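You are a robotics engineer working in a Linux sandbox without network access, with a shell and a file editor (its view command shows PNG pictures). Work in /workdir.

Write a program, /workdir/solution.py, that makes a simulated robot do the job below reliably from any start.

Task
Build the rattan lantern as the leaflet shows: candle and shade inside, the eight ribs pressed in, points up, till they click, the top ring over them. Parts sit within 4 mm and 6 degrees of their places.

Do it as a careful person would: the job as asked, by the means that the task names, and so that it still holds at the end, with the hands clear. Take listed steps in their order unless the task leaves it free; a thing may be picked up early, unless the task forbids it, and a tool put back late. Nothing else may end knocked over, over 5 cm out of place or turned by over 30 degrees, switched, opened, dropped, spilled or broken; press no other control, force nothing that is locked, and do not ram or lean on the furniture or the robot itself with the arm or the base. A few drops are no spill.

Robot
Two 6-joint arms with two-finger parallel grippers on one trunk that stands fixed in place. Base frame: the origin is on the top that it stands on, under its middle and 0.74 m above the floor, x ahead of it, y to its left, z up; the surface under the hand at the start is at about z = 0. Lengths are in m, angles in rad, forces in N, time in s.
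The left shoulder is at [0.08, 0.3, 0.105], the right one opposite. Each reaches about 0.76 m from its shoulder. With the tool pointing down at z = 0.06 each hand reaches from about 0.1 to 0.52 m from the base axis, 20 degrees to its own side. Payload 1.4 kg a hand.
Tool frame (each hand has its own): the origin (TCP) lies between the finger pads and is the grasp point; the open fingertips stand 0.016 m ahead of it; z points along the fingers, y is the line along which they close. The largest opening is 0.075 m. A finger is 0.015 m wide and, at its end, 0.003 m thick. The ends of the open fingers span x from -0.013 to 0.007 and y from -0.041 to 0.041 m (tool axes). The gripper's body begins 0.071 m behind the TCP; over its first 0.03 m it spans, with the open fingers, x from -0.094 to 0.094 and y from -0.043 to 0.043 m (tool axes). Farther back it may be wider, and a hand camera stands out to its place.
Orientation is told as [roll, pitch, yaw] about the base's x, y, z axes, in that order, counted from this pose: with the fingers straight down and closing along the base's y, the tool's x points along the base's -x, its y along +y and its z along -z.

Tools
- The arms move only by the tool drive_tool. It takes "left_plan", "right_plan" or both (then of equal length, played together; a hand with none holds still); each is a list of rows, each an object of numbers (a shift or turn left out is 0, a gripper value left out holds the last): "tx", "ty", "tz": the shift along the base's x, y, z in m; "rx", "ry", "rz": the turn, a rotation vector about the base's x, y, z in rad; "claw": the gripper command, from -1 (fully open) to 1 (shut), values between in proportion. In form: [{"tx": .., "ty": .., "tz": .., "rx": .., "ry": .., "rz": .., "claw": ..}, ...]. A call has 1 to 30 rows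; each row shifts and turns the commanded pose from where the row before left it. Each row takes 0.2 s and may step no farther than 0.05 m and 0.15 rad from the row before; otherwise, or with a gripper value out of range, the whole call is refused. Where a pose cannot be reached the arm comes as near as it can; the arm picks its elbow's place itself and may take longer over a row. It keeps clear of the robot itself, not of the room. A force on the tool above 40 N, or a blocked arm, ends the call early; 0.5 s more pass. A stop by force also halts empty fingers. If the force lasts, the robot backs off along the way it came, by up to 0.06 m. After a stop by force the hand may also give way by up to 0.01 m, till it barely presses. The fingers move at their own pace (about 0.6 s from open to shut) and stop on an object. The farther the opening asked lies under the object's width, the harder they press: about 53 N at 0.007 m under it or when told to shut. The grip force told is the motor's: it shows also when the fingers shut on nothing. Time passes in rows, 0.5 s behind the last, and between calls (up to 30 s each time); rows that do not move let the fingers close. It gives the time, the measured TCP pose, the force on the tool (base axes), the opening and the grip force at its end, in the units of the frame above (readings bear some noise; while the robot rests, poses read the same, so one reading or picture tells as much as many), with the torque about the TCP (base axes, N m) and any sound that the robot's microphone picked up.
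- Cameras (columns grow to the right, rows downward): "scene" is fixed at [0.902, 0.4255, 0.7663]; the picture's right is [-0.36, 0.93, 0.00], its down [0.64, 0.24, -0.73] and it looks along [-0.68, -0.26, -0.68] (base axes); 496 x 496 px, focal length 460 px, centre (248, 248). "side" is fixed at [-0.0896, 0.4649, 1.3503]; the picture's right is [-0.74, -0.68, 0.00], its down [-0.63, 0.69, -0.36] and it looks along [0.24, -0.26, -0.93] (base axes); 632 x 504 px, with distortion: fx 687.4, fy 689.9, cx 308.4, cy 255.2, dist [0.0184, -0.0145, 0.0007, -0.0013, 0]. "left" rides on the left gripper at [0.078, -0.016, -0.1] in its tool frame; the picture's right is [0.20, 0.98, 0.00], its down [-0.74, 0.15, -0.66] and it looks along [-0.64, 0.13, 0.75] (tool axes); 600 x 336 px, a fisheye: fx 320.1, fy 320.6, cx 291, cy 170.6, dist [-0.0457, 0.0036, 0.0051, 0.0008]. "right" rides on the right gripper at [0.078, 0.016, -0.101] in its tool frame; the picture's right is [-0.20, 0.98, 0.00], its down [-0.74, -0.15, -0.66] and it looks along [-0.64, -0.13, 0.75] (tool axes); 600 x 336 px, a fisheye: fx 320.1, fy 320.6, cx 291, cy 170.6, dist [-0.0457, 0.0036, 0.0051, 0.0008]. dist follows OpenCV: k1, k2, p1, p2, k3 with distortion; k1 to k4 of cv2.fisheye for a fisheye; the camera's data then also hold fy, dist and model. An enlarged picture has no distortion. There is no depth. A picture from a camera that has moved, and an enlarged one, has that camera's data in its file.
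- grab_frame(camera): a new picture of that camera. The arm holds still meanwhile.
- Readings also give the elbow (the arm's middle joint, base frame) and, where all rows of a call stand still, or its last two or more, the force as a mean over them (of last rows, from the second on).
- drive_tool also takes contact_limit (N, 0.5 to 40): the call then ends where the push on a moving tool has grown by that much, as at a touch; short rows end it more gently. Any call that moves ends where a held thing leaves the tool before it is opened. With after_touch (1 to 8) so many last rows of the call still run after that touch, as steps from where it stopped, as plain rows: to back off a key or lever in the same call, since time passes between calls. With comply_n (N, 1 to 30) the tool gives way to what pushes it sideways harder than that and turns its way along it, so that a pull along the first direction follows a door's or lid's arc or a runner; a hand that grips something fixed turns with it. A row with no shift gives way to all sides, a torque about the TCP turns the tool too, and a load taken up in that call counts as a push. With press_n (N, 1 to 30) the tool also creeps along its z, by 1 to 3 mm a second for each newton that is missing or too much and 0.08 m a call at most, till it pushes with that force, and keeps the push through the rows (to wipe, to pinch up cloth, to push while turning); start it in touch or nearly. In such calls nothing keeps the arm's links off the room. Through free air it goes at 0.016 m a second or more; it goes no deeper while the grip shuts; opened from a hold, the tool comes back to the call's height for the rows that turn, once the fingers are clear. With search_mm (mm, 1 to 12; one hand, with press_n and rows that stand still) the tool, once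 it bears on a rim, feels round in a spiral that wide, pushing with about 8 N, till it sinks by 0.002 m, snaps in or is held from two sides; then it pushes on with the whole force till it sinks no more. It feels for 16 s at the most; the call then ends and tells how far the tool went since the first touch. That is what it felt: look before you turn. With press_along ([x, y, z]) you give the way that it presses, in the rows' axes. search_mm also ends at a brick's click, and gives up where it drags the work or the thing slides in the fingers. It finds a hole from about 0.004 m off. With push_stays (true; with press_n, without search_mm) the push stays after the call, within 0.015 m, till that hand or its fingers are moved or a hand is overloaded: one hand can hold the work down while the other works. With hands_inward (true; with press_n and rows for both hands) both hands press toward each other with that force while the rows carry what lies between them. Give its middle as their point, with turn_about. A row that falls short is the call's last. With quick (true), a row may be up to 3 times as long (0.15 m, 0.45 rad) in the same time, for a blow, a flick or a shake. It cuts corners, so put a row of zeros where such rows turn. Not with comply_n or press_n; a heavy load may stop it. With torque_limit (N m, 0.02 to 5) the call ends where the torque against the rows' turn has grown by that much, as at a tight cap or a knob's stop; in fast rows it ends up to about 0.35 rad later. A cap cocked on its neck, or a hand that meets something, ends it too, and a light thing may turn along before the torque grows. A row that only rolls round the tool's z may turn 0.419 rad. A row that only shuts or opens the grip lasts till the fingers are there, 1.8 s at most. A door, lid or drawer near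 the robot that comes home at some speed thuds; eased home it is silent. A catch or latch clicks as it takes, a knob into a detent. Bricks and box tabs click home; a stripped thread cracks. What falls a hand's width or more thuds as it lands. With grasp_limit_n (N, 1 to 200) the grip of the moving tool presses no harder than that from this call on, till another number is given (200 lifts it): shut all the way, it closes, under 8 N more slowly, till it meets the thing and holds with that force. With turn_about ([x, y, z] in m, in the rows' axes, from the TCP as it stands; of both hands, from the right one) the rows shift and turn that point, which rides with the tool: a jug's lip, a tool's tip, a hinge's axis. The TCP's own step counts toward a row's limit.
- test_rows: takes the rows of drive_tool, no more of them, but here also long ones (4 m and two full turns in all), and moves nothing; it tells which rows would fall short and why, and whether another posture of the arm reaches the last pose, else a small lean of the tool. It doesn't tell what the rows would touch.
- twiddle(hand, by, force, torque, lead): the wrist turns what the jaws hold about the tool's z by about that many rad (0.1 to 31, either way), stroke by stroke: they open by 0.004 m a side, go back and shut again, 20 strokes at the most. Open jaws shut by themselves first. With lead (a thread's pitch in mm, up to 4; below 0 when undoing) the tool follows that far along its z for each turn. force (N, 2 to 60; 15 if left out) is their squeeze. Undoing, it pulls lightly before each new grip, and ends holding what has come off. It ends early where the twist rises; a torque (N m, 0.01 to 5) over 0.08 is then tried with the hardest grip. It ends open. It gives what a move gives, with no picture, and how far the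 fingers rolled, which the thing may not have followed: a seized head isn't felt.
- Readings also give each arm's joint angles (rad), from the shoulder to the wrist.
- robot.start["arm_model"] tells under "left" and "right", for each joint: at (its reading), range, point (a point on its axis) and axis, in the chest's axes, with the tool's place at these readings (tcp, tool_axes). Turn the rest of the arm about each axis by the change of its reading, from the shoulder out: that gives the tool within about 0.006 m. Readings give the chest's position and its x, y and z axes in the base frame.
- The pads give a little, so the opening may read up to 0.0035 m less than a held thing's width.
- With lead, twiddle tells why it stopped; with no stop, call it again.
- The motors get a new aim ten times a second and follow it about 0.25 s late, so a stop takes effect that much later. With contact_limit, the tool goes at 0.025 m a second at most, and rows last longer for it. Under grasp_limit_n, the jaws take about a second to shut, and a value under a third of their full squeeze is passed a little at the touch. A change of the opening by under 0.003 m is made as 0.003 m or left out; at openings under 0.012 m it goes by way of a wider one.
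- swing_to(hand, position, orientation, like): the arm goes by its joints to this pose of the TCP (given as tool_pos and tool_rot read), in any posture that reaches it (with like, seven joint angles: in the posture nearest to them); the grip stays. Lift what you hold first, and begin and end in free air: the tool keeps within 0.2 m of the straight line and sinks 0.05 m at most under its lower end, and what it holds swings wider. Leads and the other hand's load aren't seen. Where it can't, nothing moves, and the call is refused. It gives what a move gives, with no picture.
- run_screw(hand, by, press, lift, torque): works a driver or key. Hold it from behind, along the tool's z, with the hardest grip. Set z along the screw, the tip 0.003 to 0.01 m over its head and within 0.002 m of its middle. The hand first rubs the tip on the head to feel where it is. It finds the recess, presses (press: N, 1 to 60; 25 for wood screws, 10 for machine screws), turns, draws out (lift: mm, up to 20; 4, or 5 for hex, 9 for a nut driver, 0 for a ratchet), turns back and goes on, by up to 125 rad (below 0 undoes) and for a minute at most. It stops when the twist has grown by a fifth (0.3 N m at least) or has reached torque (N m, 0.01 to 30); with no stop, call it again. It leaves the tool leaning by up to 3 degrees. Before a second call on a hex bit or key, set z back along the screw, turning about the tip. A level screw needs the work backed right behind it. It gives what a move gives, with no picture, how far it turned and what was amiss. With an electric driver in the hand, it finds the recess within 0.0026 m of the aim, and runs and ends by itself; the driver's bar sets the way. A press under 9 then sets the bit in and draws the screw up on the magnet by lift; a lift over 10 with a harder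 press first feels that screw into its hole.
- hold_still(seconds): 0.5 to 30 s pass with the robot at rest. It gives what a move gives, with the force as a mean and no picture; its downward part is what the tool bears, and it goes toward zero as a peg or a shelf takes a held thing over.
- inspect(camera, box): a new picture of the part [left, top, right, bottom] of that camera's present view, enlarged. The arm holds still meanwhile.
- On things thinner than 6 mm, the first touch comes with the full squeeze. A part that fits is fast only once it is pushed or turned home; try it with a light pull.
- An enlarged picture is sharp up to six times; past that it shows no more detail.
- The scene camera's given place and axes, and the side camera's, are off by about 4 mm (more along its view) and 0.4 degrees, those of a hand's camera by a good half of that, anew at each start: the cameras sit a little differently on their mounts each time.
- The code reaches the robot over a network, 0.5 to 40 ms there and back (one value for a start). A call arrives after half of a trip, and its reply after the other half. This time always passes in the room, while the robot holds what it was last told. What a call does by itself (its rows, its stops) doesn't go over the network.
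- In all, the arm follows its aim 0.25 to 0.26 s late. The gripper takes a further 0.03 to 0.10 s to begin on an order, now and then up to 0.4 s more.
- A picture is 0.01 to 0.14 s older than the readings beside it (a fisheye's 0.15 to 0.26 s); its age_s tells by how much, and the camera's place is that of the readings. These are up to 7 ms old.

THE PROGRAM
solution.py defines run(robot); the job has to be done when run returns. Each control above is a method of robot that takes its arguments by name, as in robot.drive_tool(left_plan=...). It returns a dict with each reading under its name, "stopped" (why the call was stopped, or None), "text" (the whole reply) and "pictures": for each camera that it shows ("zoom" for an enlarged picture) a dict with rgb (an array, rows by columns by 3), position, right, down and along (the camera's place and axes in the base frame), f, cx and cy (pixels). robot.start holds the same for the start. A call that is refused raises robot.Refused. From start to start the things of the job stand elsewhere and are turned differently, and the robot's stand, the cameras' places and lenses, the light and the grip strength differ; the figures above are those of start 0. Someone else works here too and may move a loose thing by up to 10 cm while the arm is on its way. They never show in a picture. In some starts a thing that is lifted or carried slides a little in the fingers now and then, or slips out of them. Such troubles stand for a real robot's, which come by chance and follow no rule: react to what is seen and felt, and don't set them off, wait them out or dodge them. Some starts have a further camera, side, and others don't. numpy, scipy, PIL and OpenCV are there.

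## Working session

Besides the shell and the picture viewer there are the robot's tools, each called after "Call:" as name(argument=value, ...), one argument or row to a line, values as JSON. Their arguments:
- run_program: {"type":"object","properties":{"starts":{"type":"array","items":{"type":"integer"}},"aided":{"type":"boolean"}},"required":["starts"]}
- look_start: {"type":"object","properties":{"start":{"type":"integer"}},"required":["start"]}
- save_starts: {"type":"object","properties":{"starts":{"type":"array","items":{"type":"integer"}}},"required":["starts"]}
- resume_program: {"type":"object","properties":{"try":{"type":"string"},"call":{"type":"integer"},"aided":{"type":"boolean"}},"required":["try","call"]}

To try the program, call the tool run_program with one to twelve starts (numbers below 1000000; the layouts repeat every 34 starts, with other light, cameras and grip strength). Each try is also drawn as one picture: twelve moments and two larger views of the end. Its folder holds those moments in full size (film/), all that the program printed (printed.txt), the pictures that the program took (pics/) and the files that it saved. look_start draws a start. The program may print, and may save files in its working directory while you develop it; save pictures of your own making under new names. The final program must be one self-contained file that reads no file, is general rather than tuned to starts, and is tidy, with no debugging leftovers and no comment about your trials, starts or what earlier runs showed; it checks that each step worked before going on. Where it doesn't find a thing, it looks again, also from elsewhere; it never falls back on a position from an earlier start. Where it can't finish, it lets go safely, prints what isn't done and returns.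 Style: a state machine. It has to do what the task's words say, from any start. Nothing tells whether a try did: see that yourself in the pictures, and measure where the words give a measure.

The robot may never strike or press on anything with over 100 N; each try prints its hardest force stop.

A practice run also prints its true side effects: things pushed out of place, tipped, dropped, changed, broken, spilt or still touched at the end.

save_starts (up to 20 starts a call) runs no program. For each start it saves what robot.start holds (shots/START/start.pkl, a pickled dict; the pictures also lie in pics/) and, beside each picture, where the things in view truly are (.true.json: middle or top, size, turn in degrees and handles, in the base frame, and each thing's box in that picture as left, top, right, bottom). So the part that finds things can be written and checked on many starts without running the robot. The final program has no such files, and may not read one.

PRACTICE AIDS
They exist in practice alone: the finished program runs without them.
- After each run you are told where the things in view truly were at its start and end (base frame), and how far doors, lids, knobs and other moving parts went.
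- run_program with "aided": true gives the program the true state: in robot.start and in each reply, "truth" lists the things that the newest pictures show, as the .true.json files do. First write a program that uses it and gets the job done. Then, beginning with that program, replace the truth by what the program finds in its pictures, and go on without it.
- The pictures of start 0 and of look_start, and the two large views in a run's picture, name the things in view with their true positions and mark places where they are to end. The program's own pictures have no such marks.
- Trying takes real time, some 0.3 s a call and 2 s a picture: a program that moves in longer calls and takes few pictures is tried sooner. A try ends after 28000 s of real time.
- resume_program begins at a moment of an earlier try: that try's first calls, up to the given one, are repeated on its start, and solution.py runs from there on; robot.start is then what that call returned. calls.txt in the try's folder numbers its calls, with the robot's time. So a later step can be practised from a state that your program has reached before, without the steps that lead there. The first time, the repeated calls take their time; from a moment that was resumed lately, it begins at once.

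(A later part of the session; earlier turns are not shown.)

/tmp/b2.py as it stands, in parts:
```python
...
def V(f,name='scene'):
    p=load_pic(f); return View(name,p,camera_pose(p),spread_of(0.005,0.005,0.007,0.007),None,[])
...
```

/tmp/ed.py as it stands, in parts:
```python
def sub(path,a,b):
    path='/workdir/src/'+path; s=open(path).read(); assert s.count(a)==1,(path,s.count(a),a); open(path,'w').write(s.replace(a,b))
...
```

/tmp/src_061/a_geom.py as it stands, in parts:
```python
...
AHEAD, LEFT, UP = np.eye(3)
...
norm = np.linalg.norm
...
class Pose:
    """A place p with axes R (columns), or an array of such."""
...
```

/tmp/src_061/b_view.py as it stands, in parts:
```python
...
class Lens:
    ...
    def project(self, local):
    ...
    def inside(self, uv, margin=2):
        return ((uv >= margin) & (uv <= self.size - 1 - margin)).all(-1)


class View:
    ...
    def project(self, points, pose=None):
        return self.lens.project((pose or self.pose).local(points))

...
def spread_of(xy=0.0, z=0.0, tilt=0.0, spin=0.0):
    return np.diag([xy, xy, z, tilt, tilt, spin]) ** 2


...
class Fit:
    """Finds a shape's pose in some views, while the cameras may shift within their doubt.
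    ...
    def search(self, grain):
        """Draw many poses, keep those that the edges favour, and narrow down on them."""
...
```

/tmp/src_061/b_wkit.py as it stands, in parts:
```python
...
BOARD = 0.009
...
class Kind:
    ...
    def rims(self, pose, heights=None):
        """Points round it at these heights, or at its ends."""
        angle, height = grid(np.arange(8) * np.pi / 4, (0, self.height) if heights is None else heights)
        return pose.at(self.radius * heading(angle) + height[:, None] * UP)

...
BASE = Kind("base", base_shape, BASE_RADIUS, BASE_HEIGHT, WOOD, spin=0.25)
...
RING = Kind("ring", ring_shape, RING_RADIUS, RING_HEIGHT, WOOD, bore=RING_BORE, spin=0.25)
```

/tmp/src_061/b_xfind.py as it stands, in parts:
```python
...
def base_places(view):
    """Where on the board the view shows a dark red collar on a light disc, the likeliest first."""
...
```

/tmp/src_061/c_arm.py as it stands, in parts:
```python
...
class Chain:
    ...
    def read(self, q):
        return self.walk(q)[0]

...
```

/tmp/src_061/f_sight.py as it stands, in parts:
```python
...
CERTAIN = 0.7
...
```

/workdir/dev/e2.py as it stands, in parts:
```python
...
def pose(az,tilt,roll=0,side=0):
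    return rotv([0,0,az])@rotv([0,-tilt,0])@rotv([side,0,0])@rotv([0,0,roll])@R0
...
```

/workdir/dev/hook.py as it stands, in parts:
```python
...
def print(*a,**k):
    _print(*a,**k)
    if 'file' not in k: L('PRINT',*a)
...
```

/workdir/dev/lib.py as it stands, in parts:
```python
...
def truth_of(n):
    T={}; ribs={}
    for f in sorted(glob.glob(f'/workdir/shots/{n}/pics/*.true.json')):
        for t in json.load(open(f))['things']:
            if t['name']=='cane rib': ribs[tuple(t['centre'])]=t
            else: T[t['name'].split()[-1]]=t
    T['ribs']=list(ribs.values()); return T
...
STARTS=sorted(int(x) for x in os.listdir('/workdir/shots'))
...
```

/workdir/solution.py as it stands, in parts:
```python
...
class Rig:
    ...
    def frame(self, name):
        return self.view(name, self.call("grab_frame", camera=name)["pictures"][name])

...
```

```bash
cd /workdir; cat src/f_sight.py; cat /tmp/ed.py; cat /tmp/b2.py; cat /tmp/b3.py
```

```text
# ---------------------------------------------------------------- looking for and at parts

NARROW = 0.004
CERTAIN = 0.7
NO_POINTS = np.zeros((0, 3))
BASE_PLAY = spread_of(0.001, 0.0002, 0.002, 0.012)


class Sight:
    """Moves the cameras about and keeps the world up to date with what they see."""

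    def __init__(self, rig):
        self.rig, self.world, self.base_doubt = rig, None, None
        self.calibrated = self.surveyed = False

    def obstacles(self):
        known = self.world.obstacles() if self.world else MAST
        return known + [TABLE if self.surveyed else UNSEEN]

    def park(self, arm, away_from=(), showing=NO_POINTS):
        """Draw an arm back, clear of these solids and leaving these points to the fixed cameras."""
        rests = arm.rests()
        cost = np.linspace(0, 0.15, len(rests.p))
        if away_from:
            cost += 10 * np.maximum(0.1 - arm.clearance(rests, away_from), 0)
        for eye, _ in self.rig.fixed.values() if len(showing) else []:
            cost += [arm.solid(rests[k]).hides(showing, eye.p).mean() for k in range(len(cost))]
        if not arm.go_to_any(rests[np.argsort(cost)], self.obstacles(), 0.01, NARROW):
            raise Trouble(f"the {arm.side} arm finds no way back")

    def aim_at(self, arm, wish, avoiding=()):
        """Bring an arm's camera to the wished view; tell whether it got there."""
        screens = [arm.other.solid()] + (self.world.screens() if self.world else [])
        hands = arm.vantages(wish, screens)[0]
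        return arm.go_to_any(hands, self.obstacles() + list(avoiding), 0.03, NARROW)

    def find_base(self):
        """Look with the fixed cameras, the arms out of their way; failing that, with the hands'."""
        rig = self.rig
        middle = lattice(np.linspace(0.24, 0.4, 7), np.linspace(-0.3, 0.3, 21), [BOARD])
        for arm in rig.arms.values():
            self.park(arm, showing=middle)
        if any(map(self.spot_base, rig.fixed)):
            return
        for arm in rig.arms.values():
            for inward in 0.15, 0.3, 0.0:
                spot = arm.foot + 0.25 * AHEAD - inward * np.sign(arm.foot[1]) * LEFT
                if self.aim_at(arm, Wish(spot + 2 * HOLES, 0.4, 60)) and self.spot_base(arm.side):
                    return
            self.park(arm)
        raise Trouble("the lantern's base is not in sight")

    def spot_base(self, name):
        """Look for the base with one camera; tell whether it showed. The top ring is much like it."""
        for place in base_places(self.rig.frame(name))[:3]:
            pose = Pose(place)
            if self.rig.sees(name, BASE.rims(pose), []) > 0.6:
                view = self.rig.zoom(name, BASE.rims(pose), 0.015)
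                base, ring = (Fit([view], kind.shape, pose, spread_of(0.012, spin=kind.spin))
                              for kind in (BASE, RING))
                if base.support > max(0.55, ring.support):
                    self.world, self.base_doubt = World(base.pose), base.doubt
                    return True
        return False

    def learn_from_base(self, name):
        """Better a camera's pose by a look at the base, if that shows well."""
        base = self.world.base
        eye, doubt = self.rig.eye(name)
        if self.rig.sees(name, BASE.rims(base), []) > 0.4:
            margin = 0.01 + 2 * np.sqrt(carried_to(doubt, eye.p, base.p).diagonal()[:3].max())
            fit = Fit([self.rig.zoom(name, BASE.rims(base), margin)], base_shape, base, spread_of())
            if fit.seen.sum() > max(0.5 * fit.expected.sum(), 70):
                self.rig.learn(fit)

    def calibrate(self):
        """Let every camera see the base, the hands' from several sides."""
        base = self.world.base
        holes = base.at(HOLES + (BASE_HEIGHT + 0.001) * UP)
        for arm in self.rig.arms.values():
            eyes = []
            while len(arm.chain.sightings) < 4:
                if len(eyes) == 9:
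                    raise Trouble(f"the {arm.side} camera does not make out the base")
                if self.aim_at(arm, Wish(holes, 0.3, 55, eyes)):
                    self.learn_from_base(arm.side)
                eyes.append(self.rig.eye(arm.side)[0].p)
            self.park(arm, showing=BASE.rims(base))
        self.settle_base()
        for name in self.rig.fixed:
            self.learn_from_base(name)
        self.calibrated = True

    def settle_base(self):
        """Shift and turn the base to where it best agrees with what both arms have seen."""
        base, chains = self.world.base, [arm.chain for arm in self.rig.arms.values()]
        firmness, pull = map(sum, zip(*(chain.pull_on(base) for chain in chains)))
        step = self.base_doubt @ np.linalg.solve(np.eye(6) + firmness @ self.base_doubt, pull)
        self.world = World(base.nudged(step))
        for chain in chains:
            chain.follow(self.world.base @ base.inverse)

    def follow_base(self, views):
        """If the lantern shows to have been pushed aside, move it in the world too."""
        world, rig = self.world, self.rig
        rims = BASE.rims(world.base)
        zooms = [rig.zoom(name, rims, 0.03) for name in rig.fixed if rig.sees(name, rims, []) > 0.5]
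        views = self.best_views(views + zooms, Part(BASE, world.base))
        screens = [part.solid(-0.001) for part in world.built + world.loose]
        fit = Fit(views, world.shape, world.base, spread_of(0.012, 0.001, 0.005, 0.04), screens, grain=0.003)
        if fit.support > 0.5 and norm(fit.pose.p - world.base.p) > 0.005:
            for part in world.built + world.open_seats:
                part.pose = fit.pose @ world.base.inverse @ part.pose
            world.base = fit.pose

    def sweep(self, spots):
        """Pictures of the table round each of these spots, from the arms that are near it."""
        views, tent = [], np.vstack([0.11 * heading(np.arange(6) * np.pi / 3) + 0.04 * UP, [0.15 * UP]])
        for arm in self.rig.arms.values():
            eyes = []
            for spot in spots:
                far, farther = (norm(spot - one.foot) for one in (arm, arm.other))
                for elevation in (65, 50, 45) if far <= farther else (50,) if far < 0.6 else ():
                    if self.aim_at(arm, Wish(spot + tent, 0.4, elevation, eyes[-2:])):
                        views.append(self.rig.frame(arm.side))
                        eyes.append(views[-1].pose.p)
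            if eyes:
                self.park(arm, showing=np.array(spots))
        return views + [self.rig.frame(name) for name in self.rig.fixed]

    def survey(self, focus, wanted):
        """Look round the focus first, then all over the table, till every loose part is known.

        Only for want of the part that is due does it look behind the board, where much else stands.
        """
        world, self.surveyed, views = self.world, False, []
        along = world.base.p + lattice([-0.03], [-0.27, 0.0, 0.22, 0.42], [0])
        beside = world.base.p + lattice([-0.16, 0.08], [-0.35, -0.1, 0.15, 0.4], [0])
        for spots in [[focus]] * (focus is not None) + [along, beside]:
            views = views[-8:] + self.sweep(spots)
            if focus is not None:
                self.follow_base(views)
            self.confirm(views, world.loose)
            for kind in METHODS:
                if world.missing(kind):
                    self.search(views, kind)
            if not any(map(world.missing, METHODS)):
                break
        self.surveyed = True
        if not those(wanted, world.loose):
            behind = world.base.p + lattice([BACKDROP], [-0.33, -0.11, 0.11, 0.33], [0])
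            self.search(views[-8:] + self.sweep(behind), wanted, 0.06)
        if not those(wanted, world.loose):
            raise Trouble(f"no loose {wanted.name} is in sight")

    def best_views(self, views, part):
        """Those of the views that show most of a part, and most sharply."""
        points = part.kind.rims(part.pose, np.linspace(0, part.kind.height, 4))

        def worth(view):
            hidden = hidden_by(view.arms + self.world.screens(part), points, view.pose.p)
            shown = view.lens.inside(view.project(points)) & ~hidden
            return shown.mean() ** 2 / view.blur_at(part.middle)

        return sorted(views, key=worth)[:-6:-1]

    def fit_part(self, views, part, doubt):
        world, kind = self.world, part.kind
        return Fit(views, kind.shape, part.pose, doubt, world.screens(part), world.twins(kind, part))

    def confirm(self, views, parts):
        """Forget those of the loose parts that these views show not to be in their places."""
        for part in list(parts):
            doubt = part.doubt + spread_of(0.002, 0.001, 0.02)
            fit = self.fit_part(self.best_views(views, part), part, doubt)
            if fit.support < 0.4 and fit.expected.sum() > (120 if part.kind is RIB else 70):
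                self.world.loose.remove(part)

    def glance(self, but):
        """See with the fixed cameras that the bulky parts which the arms pass by have not been moved."""
        bulky = [part for part in self.world.loose if part.kind in (CANDLE, SHADE) and part is not but]
        if bulky:
            points = np.vstack([part.kind.rims(part.pose) for part in bulky])
            names = [name for name in self.rig.fixed if self.rig.sees(name, points, []) > 0.5]
            self.confirm([self.rig.zoom(name, points, 0.03) for name in names], bulky if names else [])
        for part in set(bulky) - set(self.world.loose):
            raise Trouble(f"the {part.kind.name} has been moved")

    def search(self, views, kind, leeway=0.0):
        """Add the missing parts of a kind that the views show, standing or fallen; doubtful ones last."""
        world, finds = self.world, []
        volume = Volume(views, kind, world.board, world.screens(margin=0.003))
        for tilt in STANDING, FALLEN:
            wanted = world.missing(kind)
            if wanted:
                taken = world.screens() + MAST + [world.backdrop(0.012 * UP + leeway * (UP + AHEAD))]
                found = volume.candidates(taken, tilt)[:wanted + 3]
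                guesses = {Part(kind, pose): merit for merit, pose in found if merit > 0.5 * found[0][0]}
                for guess, merit in guesses.items():
                    finds.append((self.try_guess(views, guess, list(guesses)[:wanted - 1]), merit))
                    if wanted == 1 and finds[-1][0].support > CERTAIN:
                        break
                self.adopt(kind, finds, 0.52)
        self.adopt(kind, finds, 0.4)

    def adopt(self, kind, finds, support):
        """Take the best of these fits with their merits for loose parts, if they have this support.

        Any long brown edge is much like a fallen rib, so that has to show its band too.
        """
        world = self.world
        for fit, _ in sorted(finds, key=lambda find: -find[0].proof * find[1]):
            apart = np.median(nearest(world.screens(), kind.balls(fit.pose)[:, :3])) > 0.002
            marked = kind is not RIB or fit.pose.tilt < 0.5 or kind.rightness(fit) > 0.19
            if fit.proof > 0.5 and fit.support > support and apart and marked and world.missing(kind):
                world.loose.append(Part(kind, fit.pose, fit.doubt))
        world.note_racks()

    def try_guess(self, views, guess, guesses):
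        """The best fit near a guess, which the other guesses may hide.

        Of a fallen part the guess doesn't tell which end is which, nor of a stout one how it is turned.
        """
        world, kind, fits = self.world, guess.kind, []
        views = self.best_views(views, guess)
        twins = world.twins(kind) + [other.solid(0.002) for other in guesses if other is not guess]
        screens = world.screens() + world.racks_under([guess])
        fallen, stout = guess.pose.tilt > 1, kind.radius > 0.02
        fine = spread_of(0.005, 0.005, 0.08, max(kind.spin, 0.008 / kind.height * fallen))
        fine[:3, :3] += np.outer(guess.pose.z, guess.pose.z) * (0.008 * fallen * (not stout)) ** 2

        def fit_near(pose, doubt, grain=0.003):
            doubt = carried_to(doubt, kind.middle(pose), pose.p)
            return Fit(views, kind.shape, pose, doubt, screens, twins, grain)

        for angle in (0, 0.8, -0.8, 1.6) if fallen and stout else (0,):
            pose = Pose(guess.middle, about(UP, angle) @ guess.pose.R) @ Pose(-kind.height / 2 * UP)
            fits.append(fit_near(fit_near(pose, 6 * fine, 0.008).pose if stout else pose, fine))
            if fits[-1].support > CERTAIN:
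                break
        fits = [max(fits, key=lambda fit: fit.proof)]
        if fallen and kind.mark:
            fits.append(fit_near(kind.flipped(fits[0].pose if stout else guess.pose), fine))
        return max(fits, key=lambda fit: fit.proof + kind.rightness(fit))

    def face(self, arm, part, unlike):
        """Bring the arm's camera near a loose part, on another side than the given eye."""
        kind = part.kind
        points = kind.rims(part.pose, np.linspace(0.25, 1, 4) * kind.height)
        distance = 0.15 + kind.radius + kind.height / 3
        return self.aim_at(arm, Wish(points, distance, 45, [unlike], twins=self.world.twins(kind, part)))

    def refind(self, arm, part, first=False):
        """Place a loose part as this arm's camera now sees it; tell how far that is from before.

        The first look has to show it; a later one only must not show it gone.
        """
        view = self.rig.zoom(arm.side, part.kind.rims(part.pose), 0.025)
        doubt = part.doubt + first * carried_to(view.doubt, view.pose.p, part.pose.p)
        view.doubt = spread_of(0.0003, 0.0003, 0.001, 0.001)
        fits = [self.fit_part([view], part, doubt + carried_to(extra, part.middle, part.pose.p))
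                for extra in (spread_of(0.002, 0.002, 0.008, 0.02), spread_of(0.008, 0.002, 0.03, 0.1))]
        fit = fits[int(fits[1].support > fits[0].support + 0.15)]
        least = 0.45 if part.kind is RIB else 0.36
        if fit.support < least if first else fit.seen.sum() < 0.32 * (fit.expected.sum() - 6):
            self.world.loose.remove(part)
            raise Trouble(f"the {part.kind.name} is not where it was seen")
        if part.pose.tilt > 1 and part.kind.rightness(fit) < -0.17:
            part.pose, part.doubt = part.kind.flipped(fit.pose), spread_of(0.003, 0.002, 0.03, 0.05)
            raise Trouble(f"the {part.kind.name} lies the other way round")
        if fit.support < 0.5 and not first:
            return 0.0
        before, part.pose, part.doubt = part.middle, fit.pose, fit.doubt
        return norm(part.middle - before)

    def post(self, watcher, seat, avoiding, unlike=()):
        return self.aim_at(watcher, self.world.wish_for(seat, unlike), avoiding)

    def anchored(self, name, part):
        """An enlarged view of a part at the lantern, posed by the lantern in it; None if it can't be."""
        world, kind = self.world, part.kind
        points = kind.rims(part.pose, (0.02, 0.07) if kind is RIB else None)
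        if self.rig.sees(name, points, world.screens(part)) < 0.3:
            return None
        view = self.rig.zoom(name, np.vstack([points, BASE.rims(world.base)]), 0.012)
        view.doubt = view.doubt + carried_to(BASE_PLAY, world.base.p, view.pose.p)
        screens = [other.solid(-0.001) for other in world.built + world.loose] + [part.solid(0.003)]
        fit = Fit([view], world.shape, world.base, spread_of(), screens, grain=0.002)
        if fit.support < 0.4:
            return None
        view.pose, view.doubt = fit.poses()[1], fit.eye_doubts[0] + spread_of(5e-5, 5e-5, 1e-4, 1e-4)
        return view

    def measure(self, part, seat, watcher, extra, sure):
        """A fit of a part near its seat, from more sides till its place is sure to this much."""
        names, views, fit = list(self.rig.lenses), [], None
        for more in range(3):
            if more and not self.post(watcher, seat, extra, [view.pose.p for view in views]):
                continue
            views += filter(None, (self.anchored(name, part) for name in names))
            names = [watcher.side]
            for doubt in part.doubt, 4 * part.doubt + spread_of(0.008, 0.006, 0.08):
                fit = self.fit_part(views, part, doubt)
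                if fit.supports[:1].sum() > 0.55 or fit.support > 0.45:
                    break
            else:
                fit = None
            if fit is not None and np.linalg.eigvalsh(fit.doubt[:2, :2]).max() < sure ** 2:
                break
        return fit


def sub(path,a,b):
    path='/workdir/src/'+path; s=open(path).read(); assert s.count(a)==1,(path,s.count(a),a); open(path,'w').write(s.replace(a,b))
def between(path,a,b,new):
    path='/workdir/src/'+path; s=open(path).read(); i=s.index(a); j=s.index(b,i); open(path,'w').write(s[:i]+new+s[j:])
exec(open('/workdir/dev/lib.py').read())
from multiprocessing import Pool
import re
def V(f,name='scene'):
    p=load_pic(f); return View(name,p,camera_pose(p),spread_of(0.005,0.005,0.007,0.007),None,[])
def redness(fit):
    view,(pose,eye)=fit.views[0],fit.poses()
    around=heading(np.arange(24)*np.pi/12)
    collar,top=(np.median(sample(view.log,view.project(pose.at(r*around+h*UP),eye))@CHANNELS[RED]) for r,h in (((COLLAR_INNER+COLLAR_OUTER)/2,BASE_HEIGHT+COLLAR_HEIGHT),(0.068,BASE_HEIGHT)))
    return collar-top
def one(d):
    cv2.setNumThreads(1)
    fs=sorted(glob.glob(d+'/pics/*.png'))
    fs=[f for f in fs if not os.path.basename(f).startswith('000')]
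    if len(fs)<2 or 'zoom' not in fs[1] or not re.search('scene|side',fs[0]): return None
    try:
        v,z=V(fs[0]),V(fs[1]); P=base_places(v)
        if not len(P): return None
        # the candidate that the zoom was aimed at
        k=np.argmin([norm(z.project(p+0.01*UP)-z.lens.size/2) for p in P])
        f=Fit([z],base_shape,Pose(P[k]),spread_of(0.012,spin=0.25))
        r=Fit([z],ring_shape,Pose(P[k]),spread_of(0.012,spin=0.25))
        return d.split('/')[-1],k,round(f.support,2),round(r.support,2),round(1e3*norm(f.pose.p-P[k])),round(float(redness(f)),2),np.round(f.pose.p[:2]*1e3).tolist()
    except Exception as e: return d,str(e)
if __name__=='__main__':
    ds=sorted(glob.glob('/workdir/runs/*'))
    R=[r for r in Pool(8).map(one,ds) if r]
    pickle.dump(R,open('/tmp/b2.pkl','wb'))
    print(len(R),[r for r in R if len(r)==2][:3]); R=[r for r in R if len(r)>2]
    for key,nm in ((lambda r:r[5],'redness'),(lambda r:-r[4],'drift'),(lambda r:r[2],'support')):
        print(nm); [print('  ',r) for r in sorted(R,key=key)[:14]]
    print(np.percentile([r[5] for r in R],[5,25,50,75,95]))
exec(open('/tmp/b2.py').read().split('def one')[0])
from multiprocessing import Pool
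# base fit started right on the ring, in enlarged pictures that show the ring whole
def one(d):
    cv2.setNumThreads(1)
    out=[]
    fs=[f for f in sorted(glob.glob(d+'/pics/*zoom.png'))]
    lay=int(d.split('start')[1])%34
    T=truth_of(lay) if lay in STARTS else None
    if T is None or 'ring' not in T: return out
    c=np.array(T['ring']['centre']); c[2]=BOARD
    for f in fs[:14]+fs[-22:-12]:
        j=json.load(open(f[:-4]+'.json')); z=V(f)
        if z.lens.inside(z.project(RING.rims(Pose(c))),-15).all():
            fit=Fit([z],base_shape,Pose(c),spread_of(0.012,spin=0.25))
            if fit.support>0.35: out.append((d.split('/')[-1],os.path.basename(f),round(float(fit.support),2),round(float(redness(fit)),2),round(float(norm(z.pose.p-c)),2)))
            if len(out)==2: break
    return out
if __name__=='__main__':
    R=sum(Pool(2).map(one,sorted(glob.glob('/workdir/runs/0[3-6]*'))[::2]),[])
    print(len(R)); [print(r) for r in sorted(R,key=lambda r:-r[3])[:12]]
    print(np.percentile([r[3] for r in R],[5,25,50,75,95]),np.percentile([r[2] for r in R],[5,25,50,75,95]))
```

```bash
cd /workdir; cat > /tmp/b4.py <<'E'
exec(open('/tmp/b2.py').read().split('def one')[0])
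from multiprocessing import Pool
def both(z,p):
    f=Fit([z],BASE.shape,Pose(p),spread_of(0.012,spin=BASE.spin))
    r0=Fit([z],RING.shape,Pose(p),spread_of(0.012,spin=RING.spin))
    r1=Fit([z],RING.shape,f.pose,spread_of(0.012,spin=RING.spin))
    return round(float(f.support),2),round(float(r0.support),2),round(float(r1.support),2),round(1e3*norm(f.pose.p-p))
def one(d):
    cv2.setNumThreads(1)
    out=[]
    fs=sorted(glob.glob(d+'/pics/*.png'))
    fs=[f for f in fs if not os.path.basename(f).startswith('000')]
    if len(fs)<2 or 'zoom' not in fs[1] or not re.search('scene|side',fs[0]): return out
    try:
        v,z=V(fs[0]),V(fs[1]); P=base_places(v)
        if len(P):
            k=np.argmin([norm(z.project(p+0.01*UP)-z.lens.size/2) for p in P])
            out.append(('first',d.split('/')[-1],*both(z,P[k])))
        lay=int(d.split('start')[1])%34
        T=truth_of(lay) if lay in STARTS else None
        if T is None or 'ring' not in T: return out
        c=np.array(T['ring']['centre']); c[2]=BOARD
        if v.lens.inside(v.project(RING.rims(Pose(c))),0).all():
            for f in [f for f in fs if 'zoom' in f][:14]:
                z=V(f)
                if z.lens.inside(z.project(RING.rims(Pose(c))),-15).all():
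                    out.append(('ring',d.split('/')[-1],*both(z,c+[0.01,0.012,0]))); break
    except Exception as e: out.append(('err',d,str(e)))
    return out
if __name__=='__main__':
    R=sum(Pool(4).map(one,sorted(glob.glob('/workdir/runs/0[4-6]*'))),[])
    print([r for r in R if r[0]=='err'][:2])
    A=[r for r in R if r[0]=='first']; B=[r for r in R if r[0]=='ring']
    print(len(A),len(B))
    for r in sorted(A,key=lambda r:r[2]-max(r[3],r[4]))[:10]: print(r)
    for r in sorted(A,key=lambda r:r[2])[:6]: print(r)
    for r in sorted(B,key=lambda r:-r[2]+max(r[3],r[4]))[:10]: print(r)
E
nproc; time python /tmp/b4.py; grep -n "def base_places" -A32 src/*.py
```

```text
2
[]
138 102
('first', '061_start8505', 0.43, 0.17, 0.84, 62)
('first', '057_start4', 0.13, 0.21, 0.29, 3)
('first', '055_start6812', 0.09, 0.2, 0.16, 10)
('first', '057_start33', 0.18, 0.27, 0.18, 3)
('first', '042_start5113', 0.15, 0.19, 0.22, 7)
('first', '047_start5113', 0.14, 0.2, 0.21, 7)
('first', '040_start2073', 0.18, 0.14, 0.24, 3)
('first', '056_start4', 0.15, 0.21, 0.18, 6)
('first', '040_start2052', 0.15, 0.2, 0.2, 18)
('first', '048_start5104', 0.2, 0.25, 0.18, 14)
('first', '055_start6812', 0.09, 0.2, 0.16, 10)
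('first', '060_start96', 0.1, 0.1, 0.1, 6)
('first', '047_start3428', 0.11, 0.11, 0.13, 18)
('first', '059_start54', 0.11, 0.13, 0.12, 17)
('first', '057_start22', 0.12, 0.11, 0.11, 20)
('first', '057_start4', 0.13, 0.21, 0.29, 3)
('ring', '041_start3426', 0.55, 0.38, 0.47, 15)
('ring', '040_start2038', 0.58, 0.46, 0.5, 17)
('ring', '040_start2024', 0.7, 0.65, 0.65, 13)
('ring', '056_start2', 0.6, 0.55, 0.55, 13)
('ring', '061_start8526', 0.2, 0.16, 0.17, 35)
('ring', '041_start3415', 0.62, 0.59, 0.6, 13)
('ring', '047_start5102', 0.63, 0.61, 0.58, 13)
('ring', '056_start10', 0.27, 0.25, 0.22, 20)
('ring', '058_start73', 0.26, 0.22, 0.24, 29)
('ring', '061_start8529', 0.67, 0.64, 0.65, 11)
src/b_xfind.py:16:def base_places(view):
src/b_xfind.py-17-    """Where on the board the view shows a dark red collar on a light disc, the likeliest first."""
src/b_xfind.py-18-    step = 0.002
src/b_xfind.py-19-    x, y = np.mgrid[0.05:0.65:step, -0.7:0.7:step]
src/b_xfind.py-20-    uv = view.project(np.dstack([x, y, 0 * x + BOARD + BASE_HEIGHT + COLLAR_HEIGHT / 2]))
src/b_xfind.py-21-    reach = int(BASE_RADIUS / step) - 4
src/b_xfind.py-22-    r = step * norm(np.mgrid[-reach:reach + 1, -reach:reach + 1], axis=0)
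src/b_xfind.py-23-    disc = np.float32(r < reach * step)
src/b_xfind.py-24-    collar = disc * ((r > COLLAR_INNER) & (r < COLLAR_OUTER))
src/b_xfind.py-25-    pattern = collar / collar.sum() - (disc - collar) / (disc - collar).sum()
src/b_xfind.py-26-    score = np.full(x.shape, np.inf)
src/b_xfind.py-27-    for channel, sign in (RED, 1), (LIGHT, -1):
src/b_xfind.py-28-        image = sign * sample(view.log @ CHANNELS[channel], uv) * view.lens.inside(uv)
src/b_xfind.py-29-        contrast, mean, square = (cv2.filter2D(values, -1, kernel) for values, kernel in (
src/b_xfind.py-30-            (image, pattern), (image, disc / disc.sum()), (image ** 2, disc / disc.sum())))
src/b_xfind.py-31-        score = np.minimum(score, contrast / np.sqrt(np.abs(square - mean ** 2) + 0.01))
src/b_xfind.py-32-    peaks = (score == cv2.dilate(score, np.ones((31, 31)))) & (score > 0.6)
src/b_xfind.py-33-    return np.c_[x[peaks], y[peaks], 0 * x[peaks] + BOARD][np.argsort(-score[peaks])]
src/b_xfind.py-34-
src/b_xfind.py-35-
src/b_xfind.py-36-def spaced(places, merits, spacing):
src/b_xfind.py-37-    """The best entry of each box of this size, the best first."""
src/b_xfind.py-38-    order = np.argsort(-merits)
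src/b_xfind.py-39-    first = np.unique(np.floor(places[order] / spacing) @ [1, 1e3, 1e6], return_index=True)[1]
src/b_xfind.py-40-    return order[np.sort(first)]
src/b_xfind.py-41-
src/b_xfind.py-42-
src/b_xfind.py-43-class Volume:
src/b_xfind.py-44-    """The space over the table in cells, each telling how much like a kind the views show it.
src/b_xfind.py-45-
src/b_xfind.py-46-    Where a view shows one of the known solids, it tells nothing.
src/b_xfind.py-47-    """
src/b_xfind.py-48-
real	3m41.203s
user	7m13.745s
sys	0m2.490s
```

```bash
cd /workdir; cat > /tmp/e1.py <<'E'
exec(open('/tmp/ed.py').read())
sub('f_sight.py','base_places(self.rig.frame(name))[:3]:','base_places(self.rig.frame(name))[:4]:')
sub('f_sight.py','if base.support > max(0.55, ring.support):','if base.support > max(CERTAIN, ring.support) and norm(base.pose.p - place) < 0.03:')
E
python /tmp/e1.py; ./build.sh; python -c "import solution"; python /tmp/unused.py; awk 'length>109' solution.py; wc -l solution.py; diff solution.py /tmp/solution_061.py; cp solution.py /tmp/solution_062.py; rm -rf /tmp/src_062; cp -r src /tmp/src_062
```

```text
used once: []
prints:
   2154 print(text)
   2343 print("The rib is left as it stands; it may be fast, and a pull would lift the lantern.")
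   2513 print(f"All parts are put in, but {lacking} of the ribs may be out of their click." if lacking > 0
   2532 print("Not done:", ", ".join(left) or "drawing the hands back")
comments:
   26 # ---------------------------------------------------------------- geometry
   149 # ---------------------------------------------------------------- solids
   150 # Each tells how far points lie from it, and which points it hides from an eye.
   226 # ---------------------------------------------------------------- pictures
   228 # Mixes of the logarithms of red, green and blue.
   330 # ---------------------------------------------------------------- fitting outlines
   507 # Each pose is tried with several shifts of each camera, and keeps the best of them.
   576 # ---------------------------------------------------------------- the kit
   577 # A part's pose is the middle of its underside, with z along its axis.
   731 # ---------------------------------------------------------------- finding parts
   862 # ---------------------------------------------------------------- arm model
   1054 # ---------------------------------------------------------------- driving and looking
   1060 # Balls that fill a finger (x, z, radius) and the rest of the hand (x, y, z, radius), in mm.
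   1285 # A stop by force can leave the robot's own aim apart from ours; that shows only in free air.
   1435 # ---------------------------------------------------------------- what is where, and how to move it
   1806 # ---------------------------------------------------------------- looking for and at parts
   2118 # ---------------------------------------------------------------- the job
   2158 # What is in the hand
   2303 # States
suspect:
   1580 """Ribs that stand on the board stand in a rack, which runs on to the next of them."""
   2145 def run(self, state):
   2535 def run(robot):
   2537 job.run(job.begin)
2537 solution.py
1860c1860
<         for place in base_places(self.rig.frame(name))[:4]:
---
>         for place in base_places(self.rig.frame(name))[:3]:
1866c1866
<                 if base.support > max(CERTAIN, ring.support) and norm(base.pose.p - place) < 0.03:
---
>                 if base.support > max(0.55, ring.support):
```

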